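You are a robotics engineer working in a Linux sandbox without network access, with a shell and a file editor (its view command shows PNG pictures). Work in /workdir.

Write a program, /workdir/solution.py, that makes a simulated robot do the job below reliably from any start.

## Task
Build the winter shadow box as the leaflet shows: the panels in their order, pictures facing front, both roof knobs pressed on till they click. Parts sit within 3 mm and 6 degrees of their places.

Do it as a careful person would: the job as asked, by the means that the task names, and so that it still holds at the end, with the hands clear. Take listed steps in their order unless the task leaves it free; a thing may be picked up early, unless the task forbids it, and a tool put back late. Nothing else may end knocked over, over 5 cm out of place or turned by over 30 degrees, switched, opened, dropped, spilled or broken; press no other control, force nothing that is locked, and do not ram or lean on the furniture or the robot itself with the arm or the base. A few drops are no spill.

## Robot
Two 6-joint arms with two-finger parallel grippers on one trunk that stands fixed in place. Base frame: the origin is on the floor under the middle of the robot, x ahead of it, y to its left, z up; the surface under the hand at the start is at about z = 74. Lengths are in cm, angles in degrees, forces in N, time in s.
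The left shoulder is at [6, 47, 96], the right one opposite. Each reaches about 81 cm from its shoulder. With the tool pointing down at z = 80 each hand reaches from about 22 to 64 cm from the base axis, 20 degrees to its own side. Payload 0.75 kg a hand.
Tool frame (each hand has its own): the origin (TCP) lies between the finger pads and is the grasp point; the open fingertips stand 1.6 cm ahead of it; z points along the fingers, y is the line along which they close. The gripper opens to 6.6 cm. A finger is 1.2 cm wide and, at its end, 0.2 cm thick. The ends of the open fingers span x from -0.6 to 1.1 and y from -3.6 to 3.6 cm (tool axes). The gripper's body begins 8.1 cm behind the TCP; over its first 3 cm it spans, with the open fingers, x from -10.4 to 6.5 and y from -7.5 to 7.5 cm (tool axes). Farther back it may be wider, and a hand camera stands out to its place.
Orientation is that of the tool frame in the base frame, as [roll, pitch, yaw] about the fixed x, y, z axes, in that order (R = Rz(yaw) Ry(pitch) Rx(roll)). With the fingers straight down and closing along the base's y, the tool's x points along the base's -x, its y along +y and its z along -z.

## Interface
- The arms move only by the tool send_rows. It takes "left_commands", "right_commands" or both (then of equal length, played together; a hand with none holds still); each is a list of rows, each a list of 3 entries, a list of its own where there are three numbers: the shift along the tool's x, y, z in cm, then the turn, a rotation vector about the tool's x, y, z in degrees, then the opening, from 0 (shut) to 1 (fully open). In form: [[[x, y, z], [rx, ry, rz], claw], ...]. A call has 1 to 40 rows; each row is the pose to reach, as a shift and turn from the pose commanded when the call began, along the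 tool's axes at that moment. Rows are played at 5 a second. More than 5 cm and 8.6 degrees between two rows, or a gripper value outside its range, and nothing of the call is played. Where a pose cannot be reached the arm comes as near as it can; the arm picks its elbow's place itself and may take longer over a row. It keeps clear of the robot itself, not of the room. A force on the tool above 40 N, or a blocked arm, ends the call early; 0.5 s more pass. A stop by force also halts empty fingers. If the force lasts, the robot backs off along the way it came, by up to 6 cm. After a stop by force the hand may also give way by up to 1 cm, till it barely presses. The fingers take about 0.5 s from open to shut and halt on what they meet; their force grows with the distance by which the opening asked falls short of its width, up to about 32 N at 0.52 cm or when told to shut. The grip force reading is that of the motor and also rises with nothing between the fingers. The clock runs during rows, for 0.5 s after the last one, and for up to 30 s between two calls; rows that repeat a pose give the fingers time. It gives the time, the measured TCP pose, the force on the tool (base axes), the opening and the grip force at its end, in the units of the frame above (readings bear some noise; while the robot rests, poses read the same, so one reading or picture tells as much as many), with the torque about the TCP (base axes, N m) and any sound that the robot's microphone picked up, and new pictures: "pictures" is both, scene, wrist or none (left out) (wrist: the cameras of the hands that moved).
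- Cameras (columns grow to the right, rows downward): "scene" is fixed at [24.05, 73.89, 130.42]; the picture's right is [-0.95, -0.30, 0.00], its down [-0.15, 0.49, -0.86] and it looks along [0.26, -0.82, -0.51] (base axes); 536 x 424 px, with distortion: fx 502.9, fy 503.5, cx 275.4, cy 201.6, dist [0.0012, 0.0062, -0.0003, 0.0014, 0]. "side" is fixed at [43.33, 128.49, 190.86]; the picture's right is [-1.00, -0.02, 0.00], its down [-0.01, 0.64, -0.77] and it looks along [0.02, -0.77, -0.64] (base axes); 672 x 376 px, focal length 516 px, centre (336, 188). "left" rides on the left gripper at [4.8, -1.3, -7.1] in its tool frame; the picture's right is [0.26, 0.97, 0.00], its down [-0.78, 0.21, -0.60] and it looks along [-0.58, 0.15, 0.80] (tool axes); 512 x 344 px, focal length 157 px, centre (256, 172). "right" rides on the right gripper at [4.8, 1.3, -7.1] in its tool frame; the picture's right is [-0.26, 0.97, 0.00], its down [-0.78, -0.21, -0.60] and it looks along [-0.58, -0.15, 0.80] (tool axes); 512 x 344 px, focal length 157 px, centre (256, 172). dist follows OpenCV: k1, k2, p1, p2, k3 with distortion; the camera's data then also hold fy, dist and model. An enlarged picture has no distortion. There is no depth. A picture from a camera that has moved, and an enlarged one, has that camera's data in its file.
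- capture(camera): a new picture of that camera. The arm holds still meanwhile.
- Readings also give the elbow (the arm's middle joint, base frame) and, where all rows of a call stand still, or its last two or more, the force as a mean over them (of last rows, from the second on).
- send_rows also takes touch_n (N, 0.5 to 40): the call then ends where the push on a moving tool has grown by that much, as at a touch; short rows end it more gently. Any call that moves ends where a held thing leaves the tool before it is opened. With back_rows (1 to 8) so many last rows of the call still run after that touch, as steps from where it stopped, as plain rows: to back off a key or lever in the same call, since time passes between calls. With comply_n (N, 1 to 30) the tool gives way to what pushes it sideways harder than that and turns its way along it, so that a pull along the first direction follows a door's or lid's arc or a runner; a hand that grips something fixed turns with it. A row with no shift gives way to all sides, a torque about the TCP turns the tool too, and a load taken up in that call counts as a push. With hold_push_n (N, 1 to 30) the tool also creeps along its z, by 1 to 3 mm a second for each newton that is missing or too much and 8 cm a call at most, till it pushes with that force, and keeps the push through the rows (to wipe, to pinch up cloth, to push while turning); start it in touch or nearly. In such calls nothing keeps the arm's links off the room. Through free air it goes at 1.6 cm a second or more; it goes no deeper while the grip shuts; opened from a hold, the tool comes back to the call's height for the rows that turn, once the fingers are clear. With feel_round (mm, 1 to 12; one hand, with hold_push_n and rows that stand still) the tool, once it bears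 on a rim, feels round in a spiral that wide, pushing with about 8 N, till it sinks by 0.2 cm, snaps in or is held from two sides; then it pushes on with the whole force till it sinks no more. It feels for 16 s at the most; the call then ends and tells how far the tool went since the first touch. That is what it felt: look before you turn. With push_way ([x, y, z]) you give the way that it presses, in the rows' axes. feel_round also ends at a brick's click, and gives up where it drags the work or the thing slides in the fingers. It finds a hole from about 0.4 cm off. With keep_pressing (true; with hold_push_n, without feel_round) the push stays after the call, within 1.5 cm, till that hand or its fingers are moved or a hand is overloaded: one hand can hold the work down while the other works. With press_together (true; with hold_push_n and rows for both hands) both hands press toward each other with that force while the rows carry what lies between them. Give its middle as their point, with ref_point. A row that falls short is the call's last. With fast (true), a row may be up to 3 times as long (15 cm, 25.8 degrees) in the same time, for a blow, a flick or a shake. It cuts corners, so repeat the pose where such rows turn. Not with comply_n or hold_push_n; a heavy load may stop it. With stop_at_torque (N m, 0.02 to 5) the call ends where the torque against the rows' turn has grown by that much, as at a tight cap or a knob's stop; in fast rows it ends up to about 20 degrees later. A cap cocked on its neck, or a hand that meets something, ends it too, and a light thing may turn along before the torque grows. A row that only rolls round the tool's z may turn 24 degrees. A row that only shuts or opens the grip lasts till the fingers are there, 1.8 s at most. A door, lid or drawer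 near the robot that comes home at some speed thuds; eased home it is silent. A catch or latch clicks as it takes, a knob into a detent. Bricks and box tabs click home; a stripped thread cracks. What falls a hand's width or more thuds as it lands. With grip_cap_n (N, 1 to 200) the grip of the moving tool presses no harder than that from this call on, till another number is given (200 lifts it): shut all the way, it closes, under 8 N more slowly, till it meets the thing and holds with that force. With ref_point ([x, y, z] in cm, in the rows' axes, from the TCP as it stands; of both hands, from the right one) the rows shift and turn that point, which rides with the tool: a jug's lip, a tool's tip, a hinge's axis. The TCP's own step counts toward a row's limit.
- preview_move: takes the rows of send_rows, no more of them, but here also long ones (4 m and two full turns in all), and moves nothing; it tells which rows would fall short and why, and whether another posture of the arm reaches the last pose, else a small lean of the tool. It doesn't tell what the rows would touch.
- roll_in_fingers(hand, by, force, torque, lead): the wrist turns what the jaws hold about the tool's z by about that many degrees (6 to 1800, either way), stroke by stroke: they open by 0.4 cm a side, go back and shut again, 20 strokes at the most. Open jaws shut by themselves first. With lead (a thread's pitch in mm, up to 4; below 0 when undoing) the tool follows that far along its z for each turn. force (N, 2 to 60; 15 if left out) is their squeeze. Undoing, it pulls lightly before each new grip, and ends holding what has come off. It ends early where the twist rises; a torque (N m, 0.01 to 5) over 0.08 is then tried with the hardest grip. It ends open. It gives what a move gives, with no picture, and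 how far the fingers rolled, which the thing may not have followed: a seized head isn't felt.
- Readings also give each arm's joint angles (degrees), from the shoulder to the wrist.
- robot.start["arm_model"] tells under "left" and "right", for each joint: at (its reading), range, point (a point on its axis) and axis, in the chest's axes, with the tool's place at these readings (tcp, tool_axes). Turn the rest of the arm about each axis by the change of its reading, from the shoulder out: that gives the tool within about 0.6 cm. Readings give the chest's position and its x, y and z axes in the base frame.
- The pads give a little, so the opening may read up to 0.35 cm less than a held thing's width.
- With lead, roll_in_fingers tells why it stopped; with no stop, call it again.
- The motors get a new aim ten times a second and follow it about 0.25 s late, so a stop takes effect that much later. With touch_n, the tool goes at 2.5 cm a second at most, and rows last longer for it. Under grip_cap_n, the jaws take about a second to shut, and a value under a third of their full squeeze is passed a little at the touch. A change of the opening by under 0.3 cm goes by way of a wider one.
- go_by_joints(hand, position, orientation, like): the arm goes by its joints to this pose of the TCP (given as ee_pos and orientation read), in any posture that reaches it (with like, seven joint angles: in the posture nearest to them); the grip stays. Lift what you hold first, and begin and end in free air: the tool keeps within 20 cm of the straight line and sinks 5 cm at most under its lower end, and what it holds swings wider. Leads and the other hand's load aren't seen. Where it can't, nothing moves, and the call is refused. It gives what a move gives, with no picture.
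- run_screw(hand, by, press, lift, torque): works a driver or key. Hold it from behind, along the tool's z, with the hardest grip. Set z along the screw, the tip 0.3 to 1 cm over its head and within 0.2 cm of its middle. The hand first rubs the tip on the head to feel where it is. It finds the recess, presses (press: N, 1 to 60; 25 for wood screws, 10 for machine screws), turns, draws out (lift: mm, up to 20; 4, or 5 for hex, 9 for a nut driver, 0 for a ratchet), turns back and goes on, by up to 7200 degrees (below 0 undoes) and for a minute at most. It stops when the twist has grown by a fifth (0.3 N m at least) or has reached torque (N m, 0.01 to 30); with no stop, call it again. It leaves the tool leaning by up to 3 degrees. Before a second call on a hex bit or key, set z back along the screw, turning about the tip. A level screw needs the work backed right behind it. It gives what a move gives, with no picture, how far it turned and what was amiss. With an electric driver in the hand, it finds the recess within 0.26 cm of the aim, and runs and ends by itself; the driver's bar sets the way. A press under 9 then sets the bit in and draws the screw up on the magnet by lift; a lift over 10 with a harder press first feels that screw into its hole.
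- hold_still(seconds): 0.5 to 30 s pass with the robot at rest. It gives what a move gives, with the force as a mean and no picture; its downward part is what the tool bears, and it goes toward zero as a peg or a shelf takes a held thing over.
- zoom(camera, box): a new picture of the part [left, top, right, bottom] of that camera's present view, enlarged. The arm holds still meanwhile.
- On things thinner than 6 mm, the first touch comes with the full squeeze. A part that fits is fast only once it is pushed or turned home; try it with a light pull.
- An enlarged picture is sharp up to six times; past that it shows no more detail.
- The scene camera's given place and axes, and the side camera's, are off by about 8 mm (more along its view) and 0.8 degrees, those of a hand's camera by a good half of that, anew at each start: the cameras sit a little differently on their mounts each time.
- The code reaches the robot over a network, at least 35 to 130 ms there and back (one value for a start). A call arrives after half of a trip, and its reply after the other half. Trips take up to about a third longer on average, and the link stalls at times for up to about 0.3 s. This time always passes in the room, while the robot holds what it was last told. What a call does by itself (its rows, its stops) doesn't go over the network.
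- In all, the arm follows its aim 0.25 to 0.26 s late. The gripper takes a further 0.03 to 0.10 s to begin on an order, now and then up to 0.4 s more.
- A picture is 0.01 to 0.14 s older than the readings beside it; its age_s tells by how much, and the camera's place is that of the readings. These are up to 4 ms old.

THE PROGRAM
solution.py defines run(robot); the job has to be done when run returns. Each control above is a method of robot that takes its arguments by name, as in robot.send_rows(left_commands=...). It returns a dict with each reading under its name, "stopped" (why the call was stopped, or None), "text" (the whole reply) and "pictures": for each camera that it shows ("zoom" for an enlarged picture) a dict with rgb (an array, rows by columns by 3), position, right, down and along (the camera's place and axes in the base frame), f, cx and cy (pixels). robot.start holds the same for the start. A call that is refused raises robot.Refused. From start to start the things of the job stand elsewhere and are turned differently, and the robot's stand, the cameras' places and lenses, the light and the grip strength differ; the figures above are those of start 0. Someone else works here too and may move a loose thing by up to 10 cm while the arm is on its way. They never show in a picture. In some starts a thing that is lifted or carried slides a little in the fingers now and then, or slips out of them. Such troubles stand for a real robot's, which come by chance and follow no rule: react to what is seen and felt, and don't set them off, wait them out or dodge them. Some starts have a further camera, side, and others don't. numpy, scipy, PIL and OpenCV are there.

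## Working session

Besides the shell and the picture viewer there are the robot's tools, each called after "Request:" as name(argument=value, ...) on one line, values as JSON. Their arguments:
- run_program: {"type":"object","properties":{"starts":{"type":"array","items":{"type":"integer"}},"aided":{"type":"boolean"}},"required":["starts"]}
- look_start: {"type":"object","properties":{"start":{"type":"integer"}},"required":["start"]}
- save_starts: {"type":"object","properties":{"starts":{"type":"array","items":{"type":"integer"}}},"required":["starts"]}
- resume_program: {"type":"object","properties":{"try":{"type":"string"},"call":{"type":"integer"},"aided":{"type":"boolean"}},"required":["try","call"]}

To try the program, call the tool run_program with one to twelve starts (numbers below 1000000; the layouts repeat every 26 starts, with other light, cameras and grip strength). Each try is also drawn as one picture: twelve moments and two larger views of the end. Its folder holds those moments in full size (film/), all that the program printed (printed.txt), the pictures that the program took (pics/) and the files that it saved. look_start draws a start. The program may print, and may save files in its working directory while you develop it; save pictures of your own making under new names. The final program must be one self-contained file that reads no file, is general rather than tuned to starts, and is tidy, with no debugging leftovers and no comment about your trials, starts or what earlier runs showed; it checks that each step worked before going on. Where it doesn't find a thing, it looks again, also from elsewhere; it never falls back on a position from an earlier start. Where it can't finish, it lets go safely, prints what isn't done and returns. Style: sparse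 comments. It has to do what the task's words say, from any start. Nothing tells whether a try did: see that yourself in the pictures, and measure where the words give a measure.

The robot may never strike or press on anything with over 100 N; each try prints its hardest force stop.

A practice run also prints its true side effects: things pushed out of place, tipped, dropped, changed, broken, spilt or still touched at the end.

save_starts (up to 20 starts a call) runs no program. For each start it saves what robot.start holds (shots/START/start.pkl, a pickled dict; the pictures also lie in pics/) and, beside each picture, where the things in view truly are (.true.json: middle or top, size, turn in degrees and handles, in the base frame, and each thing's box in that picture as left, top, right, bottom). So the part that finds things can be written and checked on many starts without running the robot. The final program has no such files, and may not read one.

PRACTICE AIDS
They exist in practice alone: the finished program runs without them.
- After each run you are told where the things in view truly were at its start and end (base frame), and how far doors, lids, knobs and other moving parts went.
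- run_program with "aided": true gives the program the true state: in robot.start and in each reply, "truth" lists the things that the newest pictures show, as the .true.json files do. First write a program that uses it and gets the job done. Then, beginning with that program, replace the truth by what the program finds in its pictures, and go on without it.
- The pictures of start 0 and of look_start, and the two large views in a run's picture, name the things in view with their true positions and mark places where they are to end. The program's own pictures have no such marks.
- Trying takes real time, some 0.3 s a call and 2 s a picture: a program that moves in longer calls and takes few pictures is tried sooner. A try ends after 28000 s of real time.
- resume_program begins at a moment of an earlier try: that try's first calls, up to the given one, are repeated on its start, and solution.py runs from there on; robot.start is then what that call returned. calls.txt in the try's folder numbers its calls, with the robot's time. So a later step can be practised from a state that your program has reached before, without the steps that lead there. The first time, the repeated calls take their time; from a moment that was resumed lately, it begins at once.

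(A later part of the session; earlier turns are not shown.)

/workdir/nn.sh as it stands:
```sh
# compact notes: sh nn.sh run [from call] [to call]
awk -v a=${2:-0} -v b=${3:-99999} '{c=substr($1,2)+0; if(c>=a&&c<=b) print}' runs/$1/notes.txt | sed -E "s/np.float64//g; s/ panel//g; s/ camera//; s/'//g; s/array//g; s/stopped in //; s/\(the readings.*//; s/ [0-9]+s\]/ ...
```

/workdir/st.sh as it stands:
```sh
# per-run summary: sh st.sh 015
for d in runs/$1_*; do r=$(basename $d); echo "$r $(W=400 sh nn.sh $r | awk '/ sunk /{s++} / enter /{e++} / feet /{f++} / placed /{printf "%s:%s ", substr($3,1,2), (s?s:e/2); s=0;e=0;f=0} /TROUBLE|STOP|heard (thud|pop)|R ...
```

Request:
run_program(starts=[312,313,314,315,316,317,318,319,320,321,322,323], aided=true)

```text
start 312: the program ran to its end; ended at 863 s after 475 calls; force stops 0; side effects: none; picture: runs/025_start312/film.png
truly, at the start (base frame, cm): grooved frame middle [57.1, -2.0, 81.3], turned -90.0 degrees; arch panel middle [59.7, 15.2, 79.6], turned -90.0 degrees; snowman panel middle [66.3, -19.2, 79.6], turned -90.0 degrees; fir panel middle [45.5, 15.2, 79.6], turned -90.0 degrees; cottage panel middle [52.5, -19.2, 79.6], turned -90.0 degrees; tower panel middle [66.5, 15.2, 79.6], turned -90.0 degrees; mountain panel middle [59.5, -19.2, 79.6], turned -90.0 degrees; sky panel middle [52.3, 15.2, 79.6], turned -90.0 degrees; roof board middle [51.7, -40.0, 75.7], turned 83.0 degrees; battery tea light middle [53.2, 33.1, 76.4], turned -91.0 degrees; battery tea light middle [29.7, 26.4, 75.8], turned -100.0 degrees; roof knob middle [45.0, -21.0, 75.6], turned 90.0 degrees; roof knob middle [45.0, -29.0, 75.6], turned 90.0 degrees; slotted kit board middle [55.5, -2.0,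 75.1], turned -90.0 degrees
truly, at the end (base frame, cm): grooved frame middle [29.7, 0.1, 80.7], turned -91.0 degrees; arch panel middle [21.7, 0.2, 80.8], turned -91.0 degrees; snowman panel middle [23.5, 0.2, 80.8], turned -91.0 degrees; fir panel middle [25.3, 0.2, 80.8], turned -91.0 degrees; cottage panel middle [27.1, 0.2, 80.8], turned -91.0 degrees; tower panel middle [28.9, 0.1, 80.8], turned -91.0 degrees; mountain panel middle [30.7, 0.1, 80.8], turned -91.0 degrees; sky panel middle [32.5, 0.0, 80.8], turned -91.0 degrees; roof board middle [27.1, 0.1, 87.0], turned 89.0 degrees; battery tea light middle [36.2, 4.0, 77.6], turned -107.0 degrees; battery tea light middle [36.1, -4.0, 77.6], turned 107.0 degrees; roof knob middle [27.2, 7.3, 87.4], turned -16.0 degrees; roof knob middle [27.0, -6.9, 87.4], turned -30.0 degrees
The shadow box is built.
cpu 147 wall 1535

start 313: the program ran to its end; ended at 916 s after 496 calls; force stops 0; side effects: none; picture: runs/025_start313/film.png
truly, at the start (base frame, cm): grooved frame middle [56.9, -2.4, 81.3], turned -90.0 degrees; arch panel middle [59.6, 14.8, 79.6], turned -90.0 degrees; snowman panel middle [66.0, -19.7, 79.6], turned -90.0 degrees; fir panel middle [45.4, 14.8, 79.6], turned -90.0 degrees; cottage panel middle [52.2, -19.6, 79.6], turned -90.0 degrees; tower panel middle [66.4, 14.7, 79.6], turned -90.0 degrees; mountain panel middle [59.2, -19.6, 79.6], turned -90.0 degrees; sky panel middle [52.2, 14.8, 79.6], turned -90.0 degrees; roof board middle [65.6, -42.6, 75.7], turned 162.0 degrees; battery tea light middle [35.6, -2.1, 75.8], turned -22.0 degrees; battery tea light middle [55.8, 31.0, 76.4], turned 60.0 degrees; roof knob middle [43.5, -20.5,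 75.6], turned 167.0 degrees; roof knob middle [42.7, -29.2, 75.6], turned 43.0 degrees; slotted kit board middle [55.3, -2.4, 75.1], turned -90.0 degrees
truly, at the end (base frame, cm): grooved frame middle [29.8, 0.0, 80.7], turned -90.0 degrees; arch panel middle [21.8, 0.0, 80.8], turned -90.0 degrees; snowman panel middle [23.6, 0.0, 80.8], turned -90.0 degrees; fir panel middle [25.4, 0.0, 80.8], turned -90.0 degrees; cottage panel middle [27.2, 0.1, 80.8], turned -90.0 degrees; tower panel middle [29.0, 0.0, 80.8], turned -90.0 degrees; mountain panel middle [30.8, 0.0, 80.8], turned -90.0 degrees; sky panel middle [32.6, 0.0, 80.8], turned -90.0 degrees; roof board middle [27.2, 0.0, 87.0], turned -90.0 degrees; battery tea light middle [36.3, -4.0, 77.6], turned -99.0 degrees; battery tea light middle [36.3, 3.9, 77.6], turned 0.0 degrees; roof knob middle [27.2, -7.1, 87.4], turned 49.0 degrees; roof knob middle [27.2, 7.1, 87.4], turned -62.0 degrees
The shadow box is built.
cpu 148 wall 1576

start 314: the program ran to its end; ended at 892 s after 482 calls; force stops 0; side effects: none; picture: runs/025_start314/film.png
truly, at the start (base frame, cm): grooved frame middle [57.1, -2.0, 81.3], turned -90.0 degrees; arch panel middle [59.7, 15.2, 79.6], turned -90.0 degrees; snowman panel middle [66.3, -19.2, 79.6], turned -90.0 degrees; fir panel middle [45.5, 15.2, 79.6], turned -90.0 degrees; cottage panel middle [52.5, -19.2, 79.6], turned -90.0 degrees; tower panel middle [66.5, 15.2, 79.6], turned -90.0 degrees; mountain panel middle [59.5, -19.2, 79.6], turned -90.0 degrees; sky panel middle [52.3, 15.2, 79.6], turned -90.0 degrees; roof board middle [60.1, -39.7, 75.7], turned -178.0 degrees; battery tea light middle [53.8, 25.3, 76.4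], turned -114.0 degrees; battery tea light middle [40.7, 22.9, 76.4], turned 102.0 degrees; roof knob middle [45.0, -21.0, 75.6], turned 90.0 degrees; roof knob middle [45.0, -29.0, 75.6], turned 90.0 degrees; slotted kit board middle [55.5, -2.0, 75.1], turned -90.0 degrees
truly, at the end (base frame, cm): grooved frame middle [30.0, -0.2, 80.7], turned -91.0 degrees; arch panel middle [22.1, -0.1, 80.8], turned -91.0 degrees; snowman panel middle [23.8, -0.1, 80.8], turned -91.0 degrees; fir panel middle [25.6, -0.2, 80.8], turned -91.0 degrees; cottage panel middle [27.4, -0.2, 80.8], turned -91.0 degrees; tower panel middle [29.2, -0.3, 80.8], turned -91.0 degrees; mountain panel middle [31.0, -0.3, 80.8], turned -91.0 degrees; sky panel middle [32.8, -0.3, 80.8], turned -91.0 degrees; roof board middle [27.4, -0.2, 87.0], turned -90.0 degrees; battery tea light middle [36.4, -4.3, 77.6], turned -98.0 degrees; battery tea light middle [36.5, 3.7, 77.6], turned 86.0 degrees; roof knob middle [27.4, -7.3, 87.4], turned -31.0 degrees; roof knob middle [27.5, 6.9, 87.4], turned -16.0 degrees
The shadow box is built.
cpu 137 wall 1565

start 315: the program ran to its end; ended at 910 s after 487 calls; force stops 0; side effects: none; picture: runs/025_start315/film.png
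truly, at the start (base frame, cm): grooved frame middle [56.8, -1.3, 81.3], turned -91.0 degrees; arch panel middle [59.7, 15.9, 79.6], turned -91.0 degrees; snowman panel middle [65.8, -18.6, 79.6], turned -91.0 degrees; fir panel middle [45.5, 16.1, 79.6], turned -91.0 degrees; cottage panel middle [52.0, -18.4, 79.6], turned -91.0 degrees; tower panel middle [66.5, 15.8, 79.6], turned -91.0 degrees; mountain panel middle [59.0, -18.5, 79.6], turned -91.0 degrees; sky panel middle [52.3, 16.0, 79.6], turned -91.0 degrees; roof board middle [61.9, -40.1, 75.7], turned -120.0 degrees; battery tea light middle [41.2, 35.5, 76.4], turned -139.0 degrees; battery tea light middle [53.1, 34.5, 76.4], turned -172.0 degrees; roof knob middle [44.5, -20.1, 75.6], turned 89.0 degrees; roof knob middle [43.4, -29.8, 75.6], turned 133.0 degrees; slotted kit board middle [55.2, -1.2, 75.1], turned -91.0 degrees
truly, at the end (base frame, cm): grooved frame middle [29.6, -0.3, 80.7], turned -90.0 degrees; arch panel middle [21.6, -0.3, 80.8], turned -90.0 degrees; snowman panel middle [23.4, -0.4, 80.8], turned -90.0 degrees; fir panel middle [25.2, -0.3, 80.8], turned -90.0 degrees; cottage panel middle [27.1, -0.4, 80.8], turned -90.0 degrees; tower panel middle [28.9, -0.4, 80.8], turned -90.0 degrees; mountain panel middle [30.6, -0.4, 80.8], turned -90.0 degrees; sky panel middle [32.4, -0.4, 80.8], turned -90.0 degrees; roof board middle [26.9, -0.4, 87.0], turned -90.0 degrees; battery tea light middle [36.1, -4.2, 77.6], turned 84.0 degrees; battery tea light middle [36.1, 3.6, 77.6], turned 159.0 degrees; roof knob middle [27.0, -7.4, 87.4], turned -31.0 degrees; roof knob middle [27.0, 6.8, 87.4], turned 29.0 degrees
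The shadow box is built.
cpu 140 wall 1613

start 316: the program ran to its end; ended at 897 s after 483 calls; force stops 0; side effects: none; picture: runs/025_start316/film.png
truly, at the start (base frame, cm): grooved frame middle [57.1, -2.0, 81.3], turned -90.0 degrees; arch panel middle [59.7, 15.2, 79.6], turned -90.0 degrees; snowman panel middle [66.3, -19.2, 79.6], turned -90.0 degrees; fir panel middle [45.5, 15.2, 79.6], turned -90.0 degrees; cottage panel middle [52.5, -19.2, 79.6], turned -90.0 degrees; tower panel middle [66.5, 15.2, 79.6], turned -90.0 degrees; mountain panel middle [59.5, -19.2, 79.6], turned -90.0 degrees; sky panel middle [52.3, 15.2, 79.6], turned -90.0 degrees; roof board middle [62.4, -42.9, 75.6], turned -114.0 degrees; battery tea light middle [54.1, 36.1, 76.4], turned -65.0 degrees; battery tea light middle [62.6, 26.5, 76.4], turned 148.0 degrees; roof knob middle [45.0, -21.0, 75.6], turned 90.0 degrees; roof knob middle [45.0, -29.0, 75.6], turned 90.0 degrees; slotted kit board middle [55.5, -2.0, 75.1], turned -90.0 degrees
truly, at the end (base frame, cm): grooved frame middle [29.7, 0.4, 80.7], turned -89.0 degrees; arch panel middle [21.7, 0.3, 80.8], turned -89.0 degrees; snowman panel middle [23.5, 0.3, 80.8], turned -89.0 degrees; fir panel middle [25.3, 0.3, 80.8], turned -89.0 degrees; cottage panel middle [27.1, 0.4, 80.8], turned -89.0 degrees; tower panel middle [28.9, 0.3, 80.8], turned -89.0 degrees; mountain panel middle [30.7, 0.4, 80.8], turned -89.0 degrees; sky panel middle [32.5, 0.5, 80.8], turned -89.0 degrees; roof board middle [27.1, 0.3, 87.0], turned -89.0 degrees; battery tea light middle [36.1, 4.4, 77.6], turned -94.0 degrees; battery tea light middle [36.3, -3.6, 77.6], turned 89.0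 degrees; roof knob middle [27.0, 7.4, 87.4], turned -29.0 degrees; roof knob middle [27.2, -6.8, 87.4], turned -29.0 degrees
The shadow box is built.
cpu 136 wall 1529

start 317: the program ran to its end; ended at 930 s after 487 calls; force stops 0; side effects: none; picture: runs/025_start317/film.png
truly, at the start (base frame, cm): grooved frame middle [49.8, -15.0, 81.3], turned 89.0 degrees; arch panel middle [59.8, 1.8, 79.6], turned -91.0 degrees; snowman panel middle [65.9, -32.7, 79.6], turned -91.0 degrees; fir panel middle [45.5, 2.0, 79.6], turned -91.0 degrees; cottage panel middle [52.1, -32.5, 79.6], turned -91.0 degrees; tower panel middle [66.5, 1.7, 79.6], turned -91.0 degrees; mountain panel middle [59.1, -32.6, 79.6], turned -91.0 degrees; sky panel middle [52.4, 1.9, 79.6], turned -91.0 degrees; roof board middle [56.0, -56.1, 75.6], turned 139.0 degrees; battery tea light middle [40.8, 17.8, 76.4], turned -60.0 degrees; battery tea light middle [68.6, -8.4, 76.4], turned 16.0 degrees; roof knob middle [45.8, -35.7, 75.6], turned -2.0 degrees; roof knob middle [43.7, -43.0, 75.6], turned 57.0 degrees; slotted kit board middle [55.3, -15.3, 75.1], turned -91.0 degrees
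truly, at the end (base frame, cm): grooved frame middle [29.7, -0.3, 80.7], turned -91.0 degrees; arch panel middle [21.7, -0.1, 80.8], turned -91.0 degrees; snowman panel middle [23.5, -0.1, 80.8], turned -91.0 degrees; fir panel middle [25.3, -0.2, 80.8], turned -91.0 degrees; cottage panel middle [27.1, -0.2, 80.8], turned -91.0 degrees; tower panel middle [28.9, -0.2, 80.8], turned -91.0 degrees; mountain panel middle [30.7, -0.4, 80.8], turned -91.0 degrees; sky panel middle [32.5, -0.4, 80.8], turned -91.0 degrees; roof board middle [27.1, -0.3, 87.0], turned 89.0 degrees; battery tea light middle [36.2, 3.6, 77.6], turned 103.0 degrees; battery tea light middle [36.1, -4.4, 77.6], turned 88.0 degrees; roof knob middle [27.0, -7.3, 87.4], turned -107.0 degrees; roof knob middle [27.2, 6.8, 87.4], turned -96.0 degrees; slotted kit board middle [55.3, -15.3, 75.1], turned -91.0 degrees
The shadow box is built.
cpu 135 wall 1591

start 318: the program ran to its end; ended at 916 s after 514 calls; force stops 2, the hardest at 40 N; side effects: none; picture: runs/025_start318/film.png
truly, at the start (base frame, cm): grooved frame middle [56.9, 1.3, 81.3], turned -88.0 degrees; arch panel middle [59.1, 18.6, 79.6], turned -88.0 degrees; snowman panel middle [66.6, -15.6, 79.6], turned -88.0 degrees; fir panel middle [44.9, 18.2, 79.6], turned -88.0 degrees; cottage panel middle [52.8, -16.0, 79.6], turned -88.0 degrees; tower panel middle [65.9, 18.8, 79.6], turned -88.0 degrees; mountain panel middle [59.8, -15.8, 79.6], turned -88.0 degrees; sky panel middle [51.7, 18.4, 79.6], turned -88.0 degrees; roof board middle [59.0, -33.7, 75.7], turned 24.0 degrees; battery tea light middle [40.8, -0.4, 76.4], turned 23.0 degrees; battery tea light middle [38.9,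 23.8, 76.3], turned -95.0 degrees; roof knob middle [45.4, -18.0, 75.6], turned 92.0 degrees; roof knob middle [45.6, -26.0, 75.6], turned 92.0 degrees; slotted kit board middle [55.3, 1.3, 75.1], turned -88.0 degrees
truly, at the end (base frame, cm): grooved frame middle [30.1, -0.1, 80.7], turned -90.0 degrees; arch panel middle [22.1, -0.2, 80.8], turned -90.0 degrees; snowman panel middle [23.9, -0.2, 80.8], turned -90.0 degrees; fir panel middle [25.7, -0.2, 80.8], turned -90.0 degrees; cottage panel middle [27.5, -0.2, 80.8], turned -90.0 degrees; tower panel middle [29.3, -0.1, 80.8], turned -90.0 degrees; mountain panel middle [31.1, -0.2, 80.8], turned -90.0 degrees; sky panel middle [32.9, -0.2, 80.8], turned -90.0 degrees; roof board middle [27.5, -0.2, 87.0], turned 90.0 degrees; battery tea light middle [36.7, -4.0, 77.6], turned -81.0 degrees; battery tea light middle [36.5, 3.9, 77.6], turned -140.0 degrees; roof knob middle [27.6, -7.2, 87.4], turned -27.0 degrees; roof knob middle [27.5, 7.0, 87.4], turned -14.0 degrees
The shadow box is built.
cpu 147 wall 1593

start 319: the program ran to its end; ended at 951 s after 496 calls; force stops 0; side effects: none; picture: runs/025_start319/film.png
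truly, at the start (base frame, cm): grooved frame middle [57.1, -2.0, 81.3], turned -90.0 degrees; arch panel middle [59.7, 15.2, 79.6], turned -90.0 degrees; snowman panel middle [66.3, -19.2, 79.6], turned -90.0 degrees; fir panel middle [45.5, 15.2, 79.6], turned -90.0 degrees; cottage panel middle [52.5, -19.2, 79.6], turned -90.0 degrees; tower panel middle [66.5, 15.2, 79.6], turned -90.0 degrees; mountain panel middle [59.5, -19.2, 79.6], turned -90.0 degrees; sky panel middle [52.3, 15.2, 79.6], turned -90.0 degrees; roof board middle [64.8, -36.5, 75.7], turned 176.0 degrees; battery tea light middle [40.8, 17.0, 76.4], turned 3.0 degrees; battery tea light middle [36.3, 24.1, 75.8], turned -132.0 degrees; roof knob middle [45.0, -21.0, 75.6], turned 90.0 degrees; roof knob middle [46.6, -29.0, 75.6], turned -30.0 degrees; folded blue t-shirt middle [59.7, 75.1, 77.1], turned -89.0 degrees; folded blue t-shirt middle [60.7, 75.5, 75.0], turned -91.0 degrees; slotted kit board middle [55.5, -2.0, 75.1], turned -90.0 degrees
truly, at the end (base frame, cm): grooved frame middle [30.0, 0.1, 80.7], turned -91.0 degrees; arch panel middle [22.0, 0.2, 80.8], turned -92.0 degrees; snowman panel middle [23.9, 0.2, 80.8], turned -91.0 degrees; fir panel middle [25.7, 0.3, 80.8], turned -91.0 degrees; cottage panel middle [27.4, 0.2, 80.8], turned -91.0 degrees; tower panel middle [29.2, 0.0, 80.8], turned -91.0 degrees; mountain panel middle [31.0, 0.0, 80.8], turned -91.0 degrees; sky panel middle [32.8, 0.1, 80.8], turned -91.0 degrees; roof board middle [27.4, 0.1, 87.0], turned -92.0 degrees; battery tea light middle [36.6, 3.8, 77.6], turned -179.0 degrees; battery tea light middle [36.4, -4.1, 77.6], turned 75.0 degrees; roof knob middle [27.6, 7.2, 87.4], turned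 -17.0 degrees; roof knob middle [27.3, -7.0, 87.4], turned -137.0 degrees
The shadow box is built.
cpu 145 wall 1640

start 320: the program ran to its end; ended at 966 s after 485 calls; force stops 0; side effects: none; picture: runs/025_start320/film.png
truly, at the start (base frame, cm): grooved frame middle [38.4, -6.5, 81.1], turned 47.0 degrees; arch panel middle [59.7, 15.2, 79.6], turned -90.0 degrees; snowman panel middle [66.3, -19.2, 79.6], turned -90.0 degrees; fir panel middle [45.5, 15.2, 79.6], turned -90.0 degrees; cottage panel middle [52.5, -19.2, 79.6], turned -90.0 degrees; tower panel middle [66.5, 15.2, 79.6], turned -90.0 degrees; mountain panel middle [59.5, -19.2, 79.6], turned -90.0 degrees; sky panel middle [52.3, 15.2, 79.6], turned -90.0 degrees; roof board middle [66.4, -42.3, 75.7], turned -64.0 degrees; battery tea light middle [44.5, 26.7, 76.4], turned -169.0 degrees; battery tea light middle [66.2, 30.5, 76.4], turned -175.0 degrees; roof knob middle [45.0, -21.0, 75.6], turned 90.0 degrees; roof knob middle [45.0, -29.0, 75.6], turned 90.0 degrees; slotted kit board middle [55.5, -2.0, 75.1], turned -90.0 degrees
truly, at the end (base frame, cm): grooved frame middle [30.0, 0.0, 80.7], turned -89.0 degrees; arch panel middle [22.0, -0.2, 80.8], turned -90.0 degrees; snowman panel middle [23.8, -0.1, 80.8], turned -89.0 degrees; fir panel middle [25.5, 0.0, 80.8], turned -89.0 degrees; cottage panel middle [27.4, -0.1, 80.8], turned -89.0 degrees; tower panel middle [29.2, -0.1, 80.8], turned -89.0 degrees; mountain panel middle [31.0, -0.1, 80.8], turned -89.0 degrees; sky panel middle [32.7, -0.1, 80.8], turned -89.0 degrees; roof board middle [27.3, -0.1, 87.0], turned 91.0 degrees; battery tea light middle [36.4, 4.0, 77.6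], turned 112.0 degrees; battery tea light middle [36.5, -3.9, 77.6], turned 111.0 degrees; roof knob middle [27.3, 7.1, 87.4], turned -17.0 degrees; roof knob middle [27.5, -7.1, 87.4], turned -29.0 degrees
The shadow box is built.
cpu 167 wall 1636

start 321: the program ran to its end; ended at 990 s after 519 calls; force stops 0; side effects: none; picture: runs/025_start321/film.png
truly, at the start (base frame, cm): grooved frame middle [57.1, -2.0, 81.3], turned -90.0 degrees; arch panel middle [59.7, 15.2, 79.6], turned -90.0 degrees; snowman panel middle [66.3, -19.2, 79.6], turned -90.0 degrees; fir panel middle [45.5, 15.2, 79.6], turned -90.0 degrees; cottage panel middle [52.5, -19.2, 79.6], turned -90.0 degrees; tower panel middle [66.5, 15.2, 79.6], turned -90.0 degrees; mountain panel middle [59.5, -19.2, 79.6], turned -90.0 degrees; sky panel middle [52.3, 15.2, 79.6], turned -90.0 degrees; roof board middle [64.9, -39.7, 75.7], turned 167.0 degrees; battery tea light middle [59.4, 35.9, 76.4], turned -17.0 degrees; battery tea light middle [35.3, 12.7, 75.8], turned 131.0 degrees; roof knob middle [44.3, -22.8, 75.6], turned 135.0 degrees; roof knob middle [45.0, -29.0, 75.6], turned 90.0 degrees; slotted kit board middle [55.5, -2.0, 75.1], turned -90.0 degrees
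truly, at the end (base frame, cm): grooved frame middle [30.0, -0.6, 80.7], turned -92.0 degrees; arch panel middle [22.0, -0.4, 80.8], turned -92.0 degrees; snowman panel middle [23.9, -0.3, 80.8], turned -91.0 degrees; fir panel middle [25.6, -0.4, 80.8], turned -92.0 degrees; cottage panel middle [27.4, -0.6, 80.8], turned -92.0 degrees; tower panel middle [29.3, -0.5, 80.8], turned -92.0 degrees; mountain panel middle [31.0, -0.7, 80.8], turned -92.0 degrees; sky panel middle [32.8, -0.7, 80.8], turned -92.0 degrees; roof board middle [27.5, -0.6, 87.0], turned -92.0 degrees; battery tea light middle [36.7, 3.1, 77.6], turned -106.0 degrees; battery tea light middle [36.4, -4.9, 77.6], turned 26.0 degrees; roof knob middle [27.7, 6.6, 87.4], turned 29.0 degrees; roof knob middle [27.2, -7.6, 87.4], turned -31.0 degrees
The shadow box is built.
cpu 149 wall 1732

start 322: the program ran to its end; ended at 936 s after 513 calls; force stops 0; side effects: none; picture: runs/025_start322/film.png
truly, at the start (base frame, cm): grooved frame middle [57.1, -2.2, 81.3], turned -91.0 degrees; arch panel middle [60.0, 15.0, 79.6], turned -91.0 degrees; snowman panel middle [66.0, -19.5, 79.6], turned -91.0 degrees; fir panel middle [45.8, 15.2, 79.6], turned -91.0 degrees; cottage panel middle [52.2, -19.3, 79.6], turned -91.0 degrees; tower panel middle [66.8, 14.9, 79.6], turned -91.0 degrees; mountain panel middle [59.2, -19.4, 79.6], turned -91.0 degrees; sky panel middle [52.6, 15.1, 79.6], turned -91.0 degrees; roof board middle [50.7, -41.3, 75.7], turned -5.0 degrees; battery tea light middle [43.3, 2.4, 76.4], turned -99.0 degrees; battery tea light middle [62.4, 26.5, 76.4], turned -147.0 degrees; roof knob middle [44.6, -20.9, 75.6], turned 89.0 degrees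; roof knob middle [44.8, -30.9, 75.6], turned -125.0 degrees; folded blue t-shirt middle [59.7, 75.1, 77.1], turned -89.0 degrees; folded blue t-shirt middle [60.7, 75.5, 75.0], turned -91.0 degrees; slotted kit board middle [55.5, -2.1, 75.1], turned -91.0 degrees
truly, at the end (base frame, cm): grooved frame middle [30.3, -0.3, 80.7], turned -91.0 degrees; arch panel middle [22.2, -0.1, 80.8], turned -91.0 degrees; snowman panel middle [24.1, -0.3, 80.8], turned -91.0 degrees; fir panel middle [25.9, -0.2, 80.8], turned -91.0 degrees; cottage panel middle [27.7, -0.4, 80.8], turned -91.0 degrees; tower panel middle [29.4, -0.4, 80.8], turned -91.0 degrees; mountain panel middle [31.3, -0.3, 80.8], turned -91.0 degrees; sky panel middle [33.1, -0.3, 80.8], turned -91.0 degrees; roof board middle [27.7, -0.3, 87.0], turned -91.0 degrees; battery tea light middle [36.8, 3.5, 77.6], turned 80.0 degrees; battery tea light middle [36.7, -4.4, 77.6], turned 158.0 degrees; roof knob middle [27.6, -7.4, 87.4], turned -32.0 degrees; roof knob middle [27.8, 6.8, 87.4], turned 145.0 degrees
The shadow box is built.
cpu 146 wall 1607

start 323: the program ran to its end; ended at 931 s after 514 calls; force stops 0; side effects: none; picture: runs/025_start323/film.png
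truly, at the start (base frame, cm): grooved frame middle [61.9, -7.2, 81.3], turned -84.0 degrees; arch panel middle [59.7, 10.2, 79.6], turned -90.0 degrees; snowman panel middle [66.3, -24.2, 79.6], turned -90.0 degrees; fir panel middle [45.5, 10.2, 79.6], turned -90.0 degrees; cottage panel middle [52.5, -24.2, 79.6], turned -90.0 degrees; tower panel middle [66.5, 10.2, 79.6], turned -90.0 degrees; mountain panel middle [59.5, -24.2, 79.6], turned -90.0 degrees; sky panel middle [52.3, 10.2, 79.6], turned -90.0 degrees; roof board middle [68.7, -45.4, 75.7], turned 85.0 degrees; battery tea light middle [41.2, -4.5, 76.4], turned -89.0 degrees; battery tea light middle [30.0, 4.7, 75.8], turned -38.0 degrees; roof knob middle [44.9, -27.1, 75.6], turned 86.0 degrees; roof knob middle [45.0, -34.0, 75.6], turned 90.0 degrees; slotted kit board middle [55.5, -7.0, 75.1], turned -90.0 degrees
truly, at the end (base frame, cm): grooved frame middle [30.1, 0.5, 80.7], turned -91.0 degrees; arch panel middle [22.2, 0.7, 80.8], turned -91.0 degrees; snowman panel middle [24.0, 0.6, 80.8], turned -91.0 degrees; fir panel middle [25.8, 0.5, 80.8], turned -91.0 degrees; cottage panel middle [27.6, 0.4, 80.8], turned -91.0 degrees; tower panel middle [29.3, 0.4, 80.8], turned -91.0 degrees; mountain panel middle [31.1, 0.4, 80.8], turned -91.0 degrees; sky panel middle [33.0, 0.4, 80.8], turned -91.0 degrees; roof board middle [27.6, 0.5, 87.0], turned 89.0 degrees; battery tea light middle [36.7, 4.3, 77.6], turned 15.0 degrees; battery tea light middle [36.6, -3.6, 77.6], turned -146.0 degrees; roof knob middle [27.4, -6.6, 87.4], turned -40.0 degrees; roof knob middle [27.6, 7.6, 87.4], turned -63.0 degrees
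The shadow box is built.
cpu 152 wall 1668
```

```bash
cd /workdir && sh st.sh 025; W=220 sh nn.sh 025_start318 | grep -n -B6 -A4 STOP | head -60
```

```text
025_start312 te:1 te:1 sk:1 mo:1 to:1 co:1 fi:1 sn:1 ar:1 ro:1 kn:1 kn:1 
025_start313 te:1 te:1 sk:1 mo:1 to:1 co:1 fi:1 sn:1 ar:1 ro:1 kn:1 kn:1 
025_start314 te:1 te:1 sk:1 mo:1 to:1 co:1 fi:1 sn:1 ar:1 ro:1 kn:1 kn:1 
025_start315 te:1 te:1 sk:1 mo:1 to:1 co:1 fi:1 sn:1 ar:1 ro:1 kn:1 kn:1 
025_start316 te:1 te:1 sk:1 mo:1 to:1 co:1 fi:1 sn:1 ar:1 ro:1 kn:1 kn:1 
025_start317 te:1 te:1 sk:1 mo:1 to:1 co:1 fi:1 sn:1 ar:1 ro:1 kn:1 kn:1 
025_start318 [57 STOP row 4 left hand : the force on the tool ] [58 STOP row 7 left hand : the force on the tool ] te:1 te:1 sk:1 mo:1 to:1 co:1 fi:1 sn:1 ar:1 ro:1 kn:1 kn:1 
025_start319 te:1 [91 TROUBLE the tea light is not where it was] te:1 sk:1 mo:1 to:1 co:1 fi:1 sn:1 ar:1 ro:1 kn:1 kn:1 
025_start320 te:1 te:1 sk:1 mo:1 to:1 co:1 fi:1 sn:1 ar:1 ro:1 kn:1 kn:1 
025_start321 te:2 te:1 sk:1 mo:1 to:1 co:1 fi:1 sn:1 ar:1 ro:1 kn:1 kn:1 
025_start322 te:1 te:1 sk:1 mo:1 to:1 co:1 fi:1 sn:1 ar:1 ro:1 kn:1 kn:1 
025_start323 te:1 te:1 sk:1 mo:1 to:1 co:1 fi:1 sn:1 ar:1 ro:1 kn:1 kn:1 
171- 50 look left {board .85 frame .88 sky .86 cottage .77 snowman .63 arch .81} 
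172- 52 reach frame -.02 -.07 .07 
173- 53 gap 1.78 -11.53 11.85 3.71 32.9
174- 54 carried -.33 -.32 -1.45 -.97 .99 -.03 15.7 -16.1 -11.4 1.78
175- 55 carried -.33 -.31 -1.18 -.87 .92 -.08 13.3 -15.3 -11.6 1.78
176- 56 carried -.33 -.29 -1.15 -.8 .94 -.17 15.3 -15.5 -14.7 1.78
177: 57 STOP row 4 left hand : the force on the tool passed its limit at 40 N 
178: 58 STOP row 7 left hand : the force on the tool passed its limit at 40 N 
179- 58 carried -.7 1.89 -1.31 -.84 1. .59 -13.8 16.5 -.2 1.78
180- 64 look left {board .85 frame .88 roof .85 sky .85 mountain .87 cottage .91 fir .89 snowman .7 arch .88} 
181- 64 frame | 51.3 1.9 81.3 -88 T 51.2 1.6 81.3 -88.0 0 
182- 64 frame way 3.89 3.84 3.88 3.83 3.83 3.87 3.78 3.77 3.87 3.83 3.82 
```

```bash
cd /workdir && cat src/d_arm.py
```

```text
# ---------------------------------------------------------------- the arms

UPPER, FORE, HAND = 30.58, 30.0, 19.97
LIMITS = np.radians([[-170, -150, 14, -120, 8, -172], [170, -9.2, 158, 120, 124, 172]])
GIVE = 1 / np.repeat([10500, 2500], 3)  # of each joint, in radians per N cm
FLANGE = np.array([-Z, Y, X]).T


def turned(i, a):
    c, s = math.cos(a), math.sin(a)
    return np.array(([[1, 0, 0], [0, c, -s], [0, s, c]], [[c, 0, s], [0, 1, 0], [-s, 0, c]], [[c, -s, 0], [s, c, 0], [0, 0, 1]])[i])


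def links(shoulder, q):
    """The tool's pose, and a point on each joint's axis and that axis."""
    R, p, points, axes = np.eye(3), shoulder, [], []
    for i, a, length in zip((2, 1, 1, 0, 1, 0), q, (0, UPPER, FORE, 0, HAND, 0)):
        points.append(p)
        axes.append(R[:, i])
        R = R @ turned(i, a)
        p = p + length * R[:, 0]
    return pose(p, R @ FLANGE), np.array(points), np.array(axes)


def joints_for(shoulder, T, near):
    """The joint angles for a tool pose, nearest to the given ones; None if out of reach."""
    w = T[:3, 3] - HAND * T[:3, 2] - shoulder
    d = np.linalg.norm(w)
    if not 10 < d < UPPER + FORE:
        return None
    bend = math.acos((d * d - UPPER ** 2 - FORE ** 2) / (2 * UPPER * FORE))
    lift = math.asin(w[2] / d) + math.asin(FORE * math.sin(bend) / d)
    az = math.atan2(w[1], w[0])
    M = (turned(2, az) @ turned(1, bend - lift)).T @ T[:3, :3] @ FLANGE.T
    pitch, options = math.acos(np.clip(M[0, 0], -1, 1)), []
    for s in (1, -1):
        q = np.array([az, -lift, bend, math.atan2(s * M[1, 0], -s * M[2, 0]), s * pitch, math.atan2(s * M[0, 1], s * M[0, 2])])
        options.append(near + (q - near + math.pi) % (2 * math.pi) - math.pi)
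    return min(options, key=lambda q: np.abs(q - near).sum())


def jacobian(shoulder, q):
    """The tool's twist, in its own axes, for a turn of each joint."""
    T, points, axes = links(shoulder, q)
    return np.vstack([(np.cross(axes, T[:3, 3] - points) @ T[:3, :3]).T, (axes @ T[:3, :3]).T])


def lag(q, way):
    """How far each joint rests behind its command when driven one way (1) or the other (-1); the arm's weight adds to it."""
    out = (math.cos(q[1]) + math.cos(q[1] + q[2])) / 2 - 0.8
    return np.radians([0, -0.75 - 2.5 * out, out, 0, -0.1 - 0.7 * out, 0] + way * (0.14, 1.15 + 1.1 * out, 0.38, 0.16, 0.2, 0.17))


def tool_reading(reply, name):
    return pose(reply[name + "_ee_pos"], Rotation.from_euler("xyz", reply[name + "_orientation"], degrees=True).as_matrix())


def camera_pose(pic):
    u, _, v = np.linalg.svd(np.c_[pic["right"], pic["down"], pic["along"]])
    return pose(pic["position"], u @ v)


class Trouble(Exception):
    """A step did not work."""


class Arm(Node):
    """An arm. As a node it is the true tool pose: the joints' readings with unknown offsets, and some slack."""

    SLACK = spread(0.12, 0.2)

    def __init__(self, robot, name, belief):
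        super().__init__(name, belief.room_for(12))
        belief.nodes.append(self)
        start, self.side = robot.start, SIDE[name]
        self.robot, self.belief, self.known, self.held, self.both = robot, belief, True, None, [self]
        self.shoulder = start["chest position"] + np.array(start["arm_model"][name]["point"][1])
        self.offset, self.slack, self.q = np.zeros(6), np.zeros(6), None
        self.mount, self.mount_readings = np.eye(4), 0
        belief.loosen(self, np.r_[np.radians([1, 1.3, 1.3, 1.8, 1.5, 1.5]), self.SLACK])
        self.read(start)
        self.aim, self.grip = tool_reading(start, name), 1.0
        self.trim, self.way, self.lead = np.zeros((3, 6))
        self.goal, self.heard, self.need = self.q, "", 0.7
        self.lens = start["pictures"][name]
        self.camera = belief.add(name + " camera")
        belief.put(self.camera, self.mount, spread((0.3, 0.3, 0.8), 0.45), self)

    def refresh(self):
        self.T = links(self.shoulder, self.q + self.offset)[0] @ step(self.slack)
        self.basis = np.hstack([jacobian(self.shoulder, self.q + self.offset), np.eye(6)])

    def commit(self, delta):
        T = self.local(delta)
        self.offset = self.offset + delta[self.cols[:6]]
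        self.slack = twist(inv(links(self.shoulder, self.q + self.offset)[0]) @ T)
        self.refresh()

    def read(self, reply):
        a, s = reply[self.name + "_joint angles"], self.side
        self.reply, self.gap = reply, reply[self.name + "_finger_gap"]
        self.force = np.array(reply.get(self.name + "_mean force", reply[self.name + "_force"]))
        self.shape = gripper_shape(round(max(self.gap, 0), 2), s)
        T = tool_reading(reply, self.name)
        self.follow(T, np.radians([-s * a[0], a[1] - 78.7, a[3] - 11.3, -s * a[4], a[5], -s * a[6]]))
        if self.name in (reply.get("pictures") or {}):
            self.mount_readings += 1
            self.mount = between(self.mount, inv(T) @ camera_pose(reply["pictures"][self.name]), 1 / self.mount_readings)

    def follow(self, T, q):
        """Take in a reading of the tool's pose, with joint angles near it."""
        miss, weight = twist(inv(links(self.shoulder, q)[0]) @ T), 1 / spread(0.005, 0.03)
        J = jacobian(self.shoulder, q) * weight[:, None]
        q = q + np.linalg.solve(J.T @ J + np.eye(6) / math.radians(0.1) ** 2, J.T @ (miss * weight))
        moved = 0 if self.q is None else np.abs(q - self.q).sum()
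        if moved > 0.002:
            keep, cols = math.exp(-moved), self.cols[6:]
            self.slack = self.slack * keep
            self.belief.P[cols] *= keep
            self.belief.P[:, cols] *= keep
            self.belief.P[cols, cols] += (1 - keep ** 2) * self.SLACK ** 2 + spread(0.008, 0.03) ** 2
        self.q = q
        self.refresh()

    def pose_at(self, q):
        return links(self.shoulder, q + self.offset)[0] @ step(self.slack)

    def joints(self, T, near=None, spare=0.0):
        """The readings at which the tool truly has this pose, or None; spare keeps that many degrees off the limits."""
        near = np.array([-0.7 * self.side, -1, 1, 0, 1, 0]) if near is None else near
        q = joints_for(self.shoulder, T @ inv(step(self.slack)), near + self.offset)
        if q is None:
            return None
        q, spare = q - self.offset, math.radians(spare)
        return q if (q > LIMITS[0] + spare).all() and (q < LIMITS[1] - spare).all() else None

    def play(self, path, hold=1, learn=True, ease=99, onward=False, **options):
        """Drive the joints through a list of readings, making up for their lag; tells why it stopped early."""
        aims, q = [self.aim], self.goal if onward else self.q
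        for goal in path:
            self.way = np.clip(self.way + (goal - q) / 0.0012, -1, 1)
            self.goal = q = goal
            lead, before = self.trim + lag(q, self.way), self.lead
            aim, last, self.lead = links(self.shoulder, q + lead)[0], aims[-1], lead
            n = int(max(*np.divide(apart(last, aim), (4.6, 8)), np.degrees(np.abs(lead - before)).max() / ease)) + 1
            aims += [between(last, aim, (i + 1) / n) for i in range(n)]
        aims = aims[1:] + aims[-1:] * hold
        while aims:
            part, aims = aims[:40], aims[40:]
            rows = [twist(inv(self.aim) @ T) for T in part]
            rows = [[v[:3].tolist(), np.degrees(v[3:]).tolist(), float(self.grip)] for v in rows]
            reply = self.robot.send_rows(**{self.name + "_commands": rows}, **options)
            for arm in self.both:
                arm.read(reply)
            self.heard += " %s" % reply.get("heard", "")
            if reply["stopped"]:
                self.aim, self.goal = tool_reading(reply, self.name), self.q
                return reply["stopped"]
            self.aim = part[-1]
        if learn and len(path):
            self.trim = self.trim - np.clip(self.q - q, -0.03, 0.03) * (0.5, 0.65, 0.45, 0.5, 0.35, 0.4)
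        return None

    def line(self, goals, pace, q):
        """Readings along straight lines from q through tool poses."""
        path, T = [], self.pose_at(q)
        for goal in goals:
            n = int(max(np.divide(apart(T, goal), (pace, 2.5 * pace)))) + 1
            for i in range(n):
                q = self.joints(between(T, goal, (i + 1) / n), q)
                if q is None:
                    raise Trouble("the %s arm cannot reach" % self.name)
                path.append(q)
            T = goal
        return path

    def glide(self, *goals, pace=1.5, **options):
        return self.play(self.line(goals, pace, self.q), **options)

    def sneak(self, T):
        """Come to a pose from just above it, each joint slowly and from one side, so that friction leaves it as expected."""
        high, q = (self.line([P], 99, self.q)[-1] for P in (shifted(T, Z), T))
        d = np.where(q > high, 1, -1) * np.maximum(np.abs(q - high), math.radians(0.35))
        self.glide(self.pose_at(q - d), pace=1, hold=0, learn=False)
        return self.play([q - d * s for s in np.linspace(1, 0, 7)[1:]], ease=0.3)

    def go_on(self, *goals, pace=0.25):
        """Go on from the last goal without correcting for where the arm has got to, as into a touch."""
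        return self.play(self.line(goals, pace, self.goal), learn=False, onward=True)

    def bear(self, T, newtons):
        """Aim at a pose, and past it in such a way that the tool pushes straight down if it is held there."""
        q = self.line([T], 99, self.goal)[-1]
        q = q - newtons * GIVE * (T[2, :3] @ jacobian(self.shoulder, q)[:3])
        return self.play(list(np.linspace(self.goal, q, 4)[1:]), learn=False, onward=True)

    def relax(self):
        """Stop pushing."""
        self.play([self.q], learn=False)

    def swing(self, corners, pace=3.0):
        """Move by the joints through a list of readings, starting and ending gently."""
        qs = np.array([self.q] + list(corners))
        qs = np.concatenate([np.linspace(a, b, 12) for a, b in zip(qs, qs[1:])])
        Ts = [self.pose_at(q) for q in qs]
        steps = [max(np.divide(apart(A, B), (pace, 2.2 * pace))) + 1e-6 for A, B in zip(Ts, Ts[1:])]
        along = np.cumsum([0] + steps)
        n = int(along[-1]) + 3
        speed = np.minimum(np.minimum(np.arange(n) + 1, n - np.arange(n)), 3)
        at = np.cumsum(speed) / speed.sum() * along[-1]
        return self.play(list(np.array([np.interp(at, along, j) for j in qs.T]).T))

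    def clicked(self):
        """Whether the last thing heard was a catch taking."""
        return max(self.heard.rfind("snap"), self.heard.rfind("click")) > self.heard.rfind("pop")

    def feel(self):
        if self.held and self.gap < 0.06:
            raise Trouble("the %s has slipped from the fingers" % self.held.name)

    def fingers(self, gap, **options):
        self.grip = min(1.0, gap / 6.6)
        return self.play([], hold=3, **options)
```

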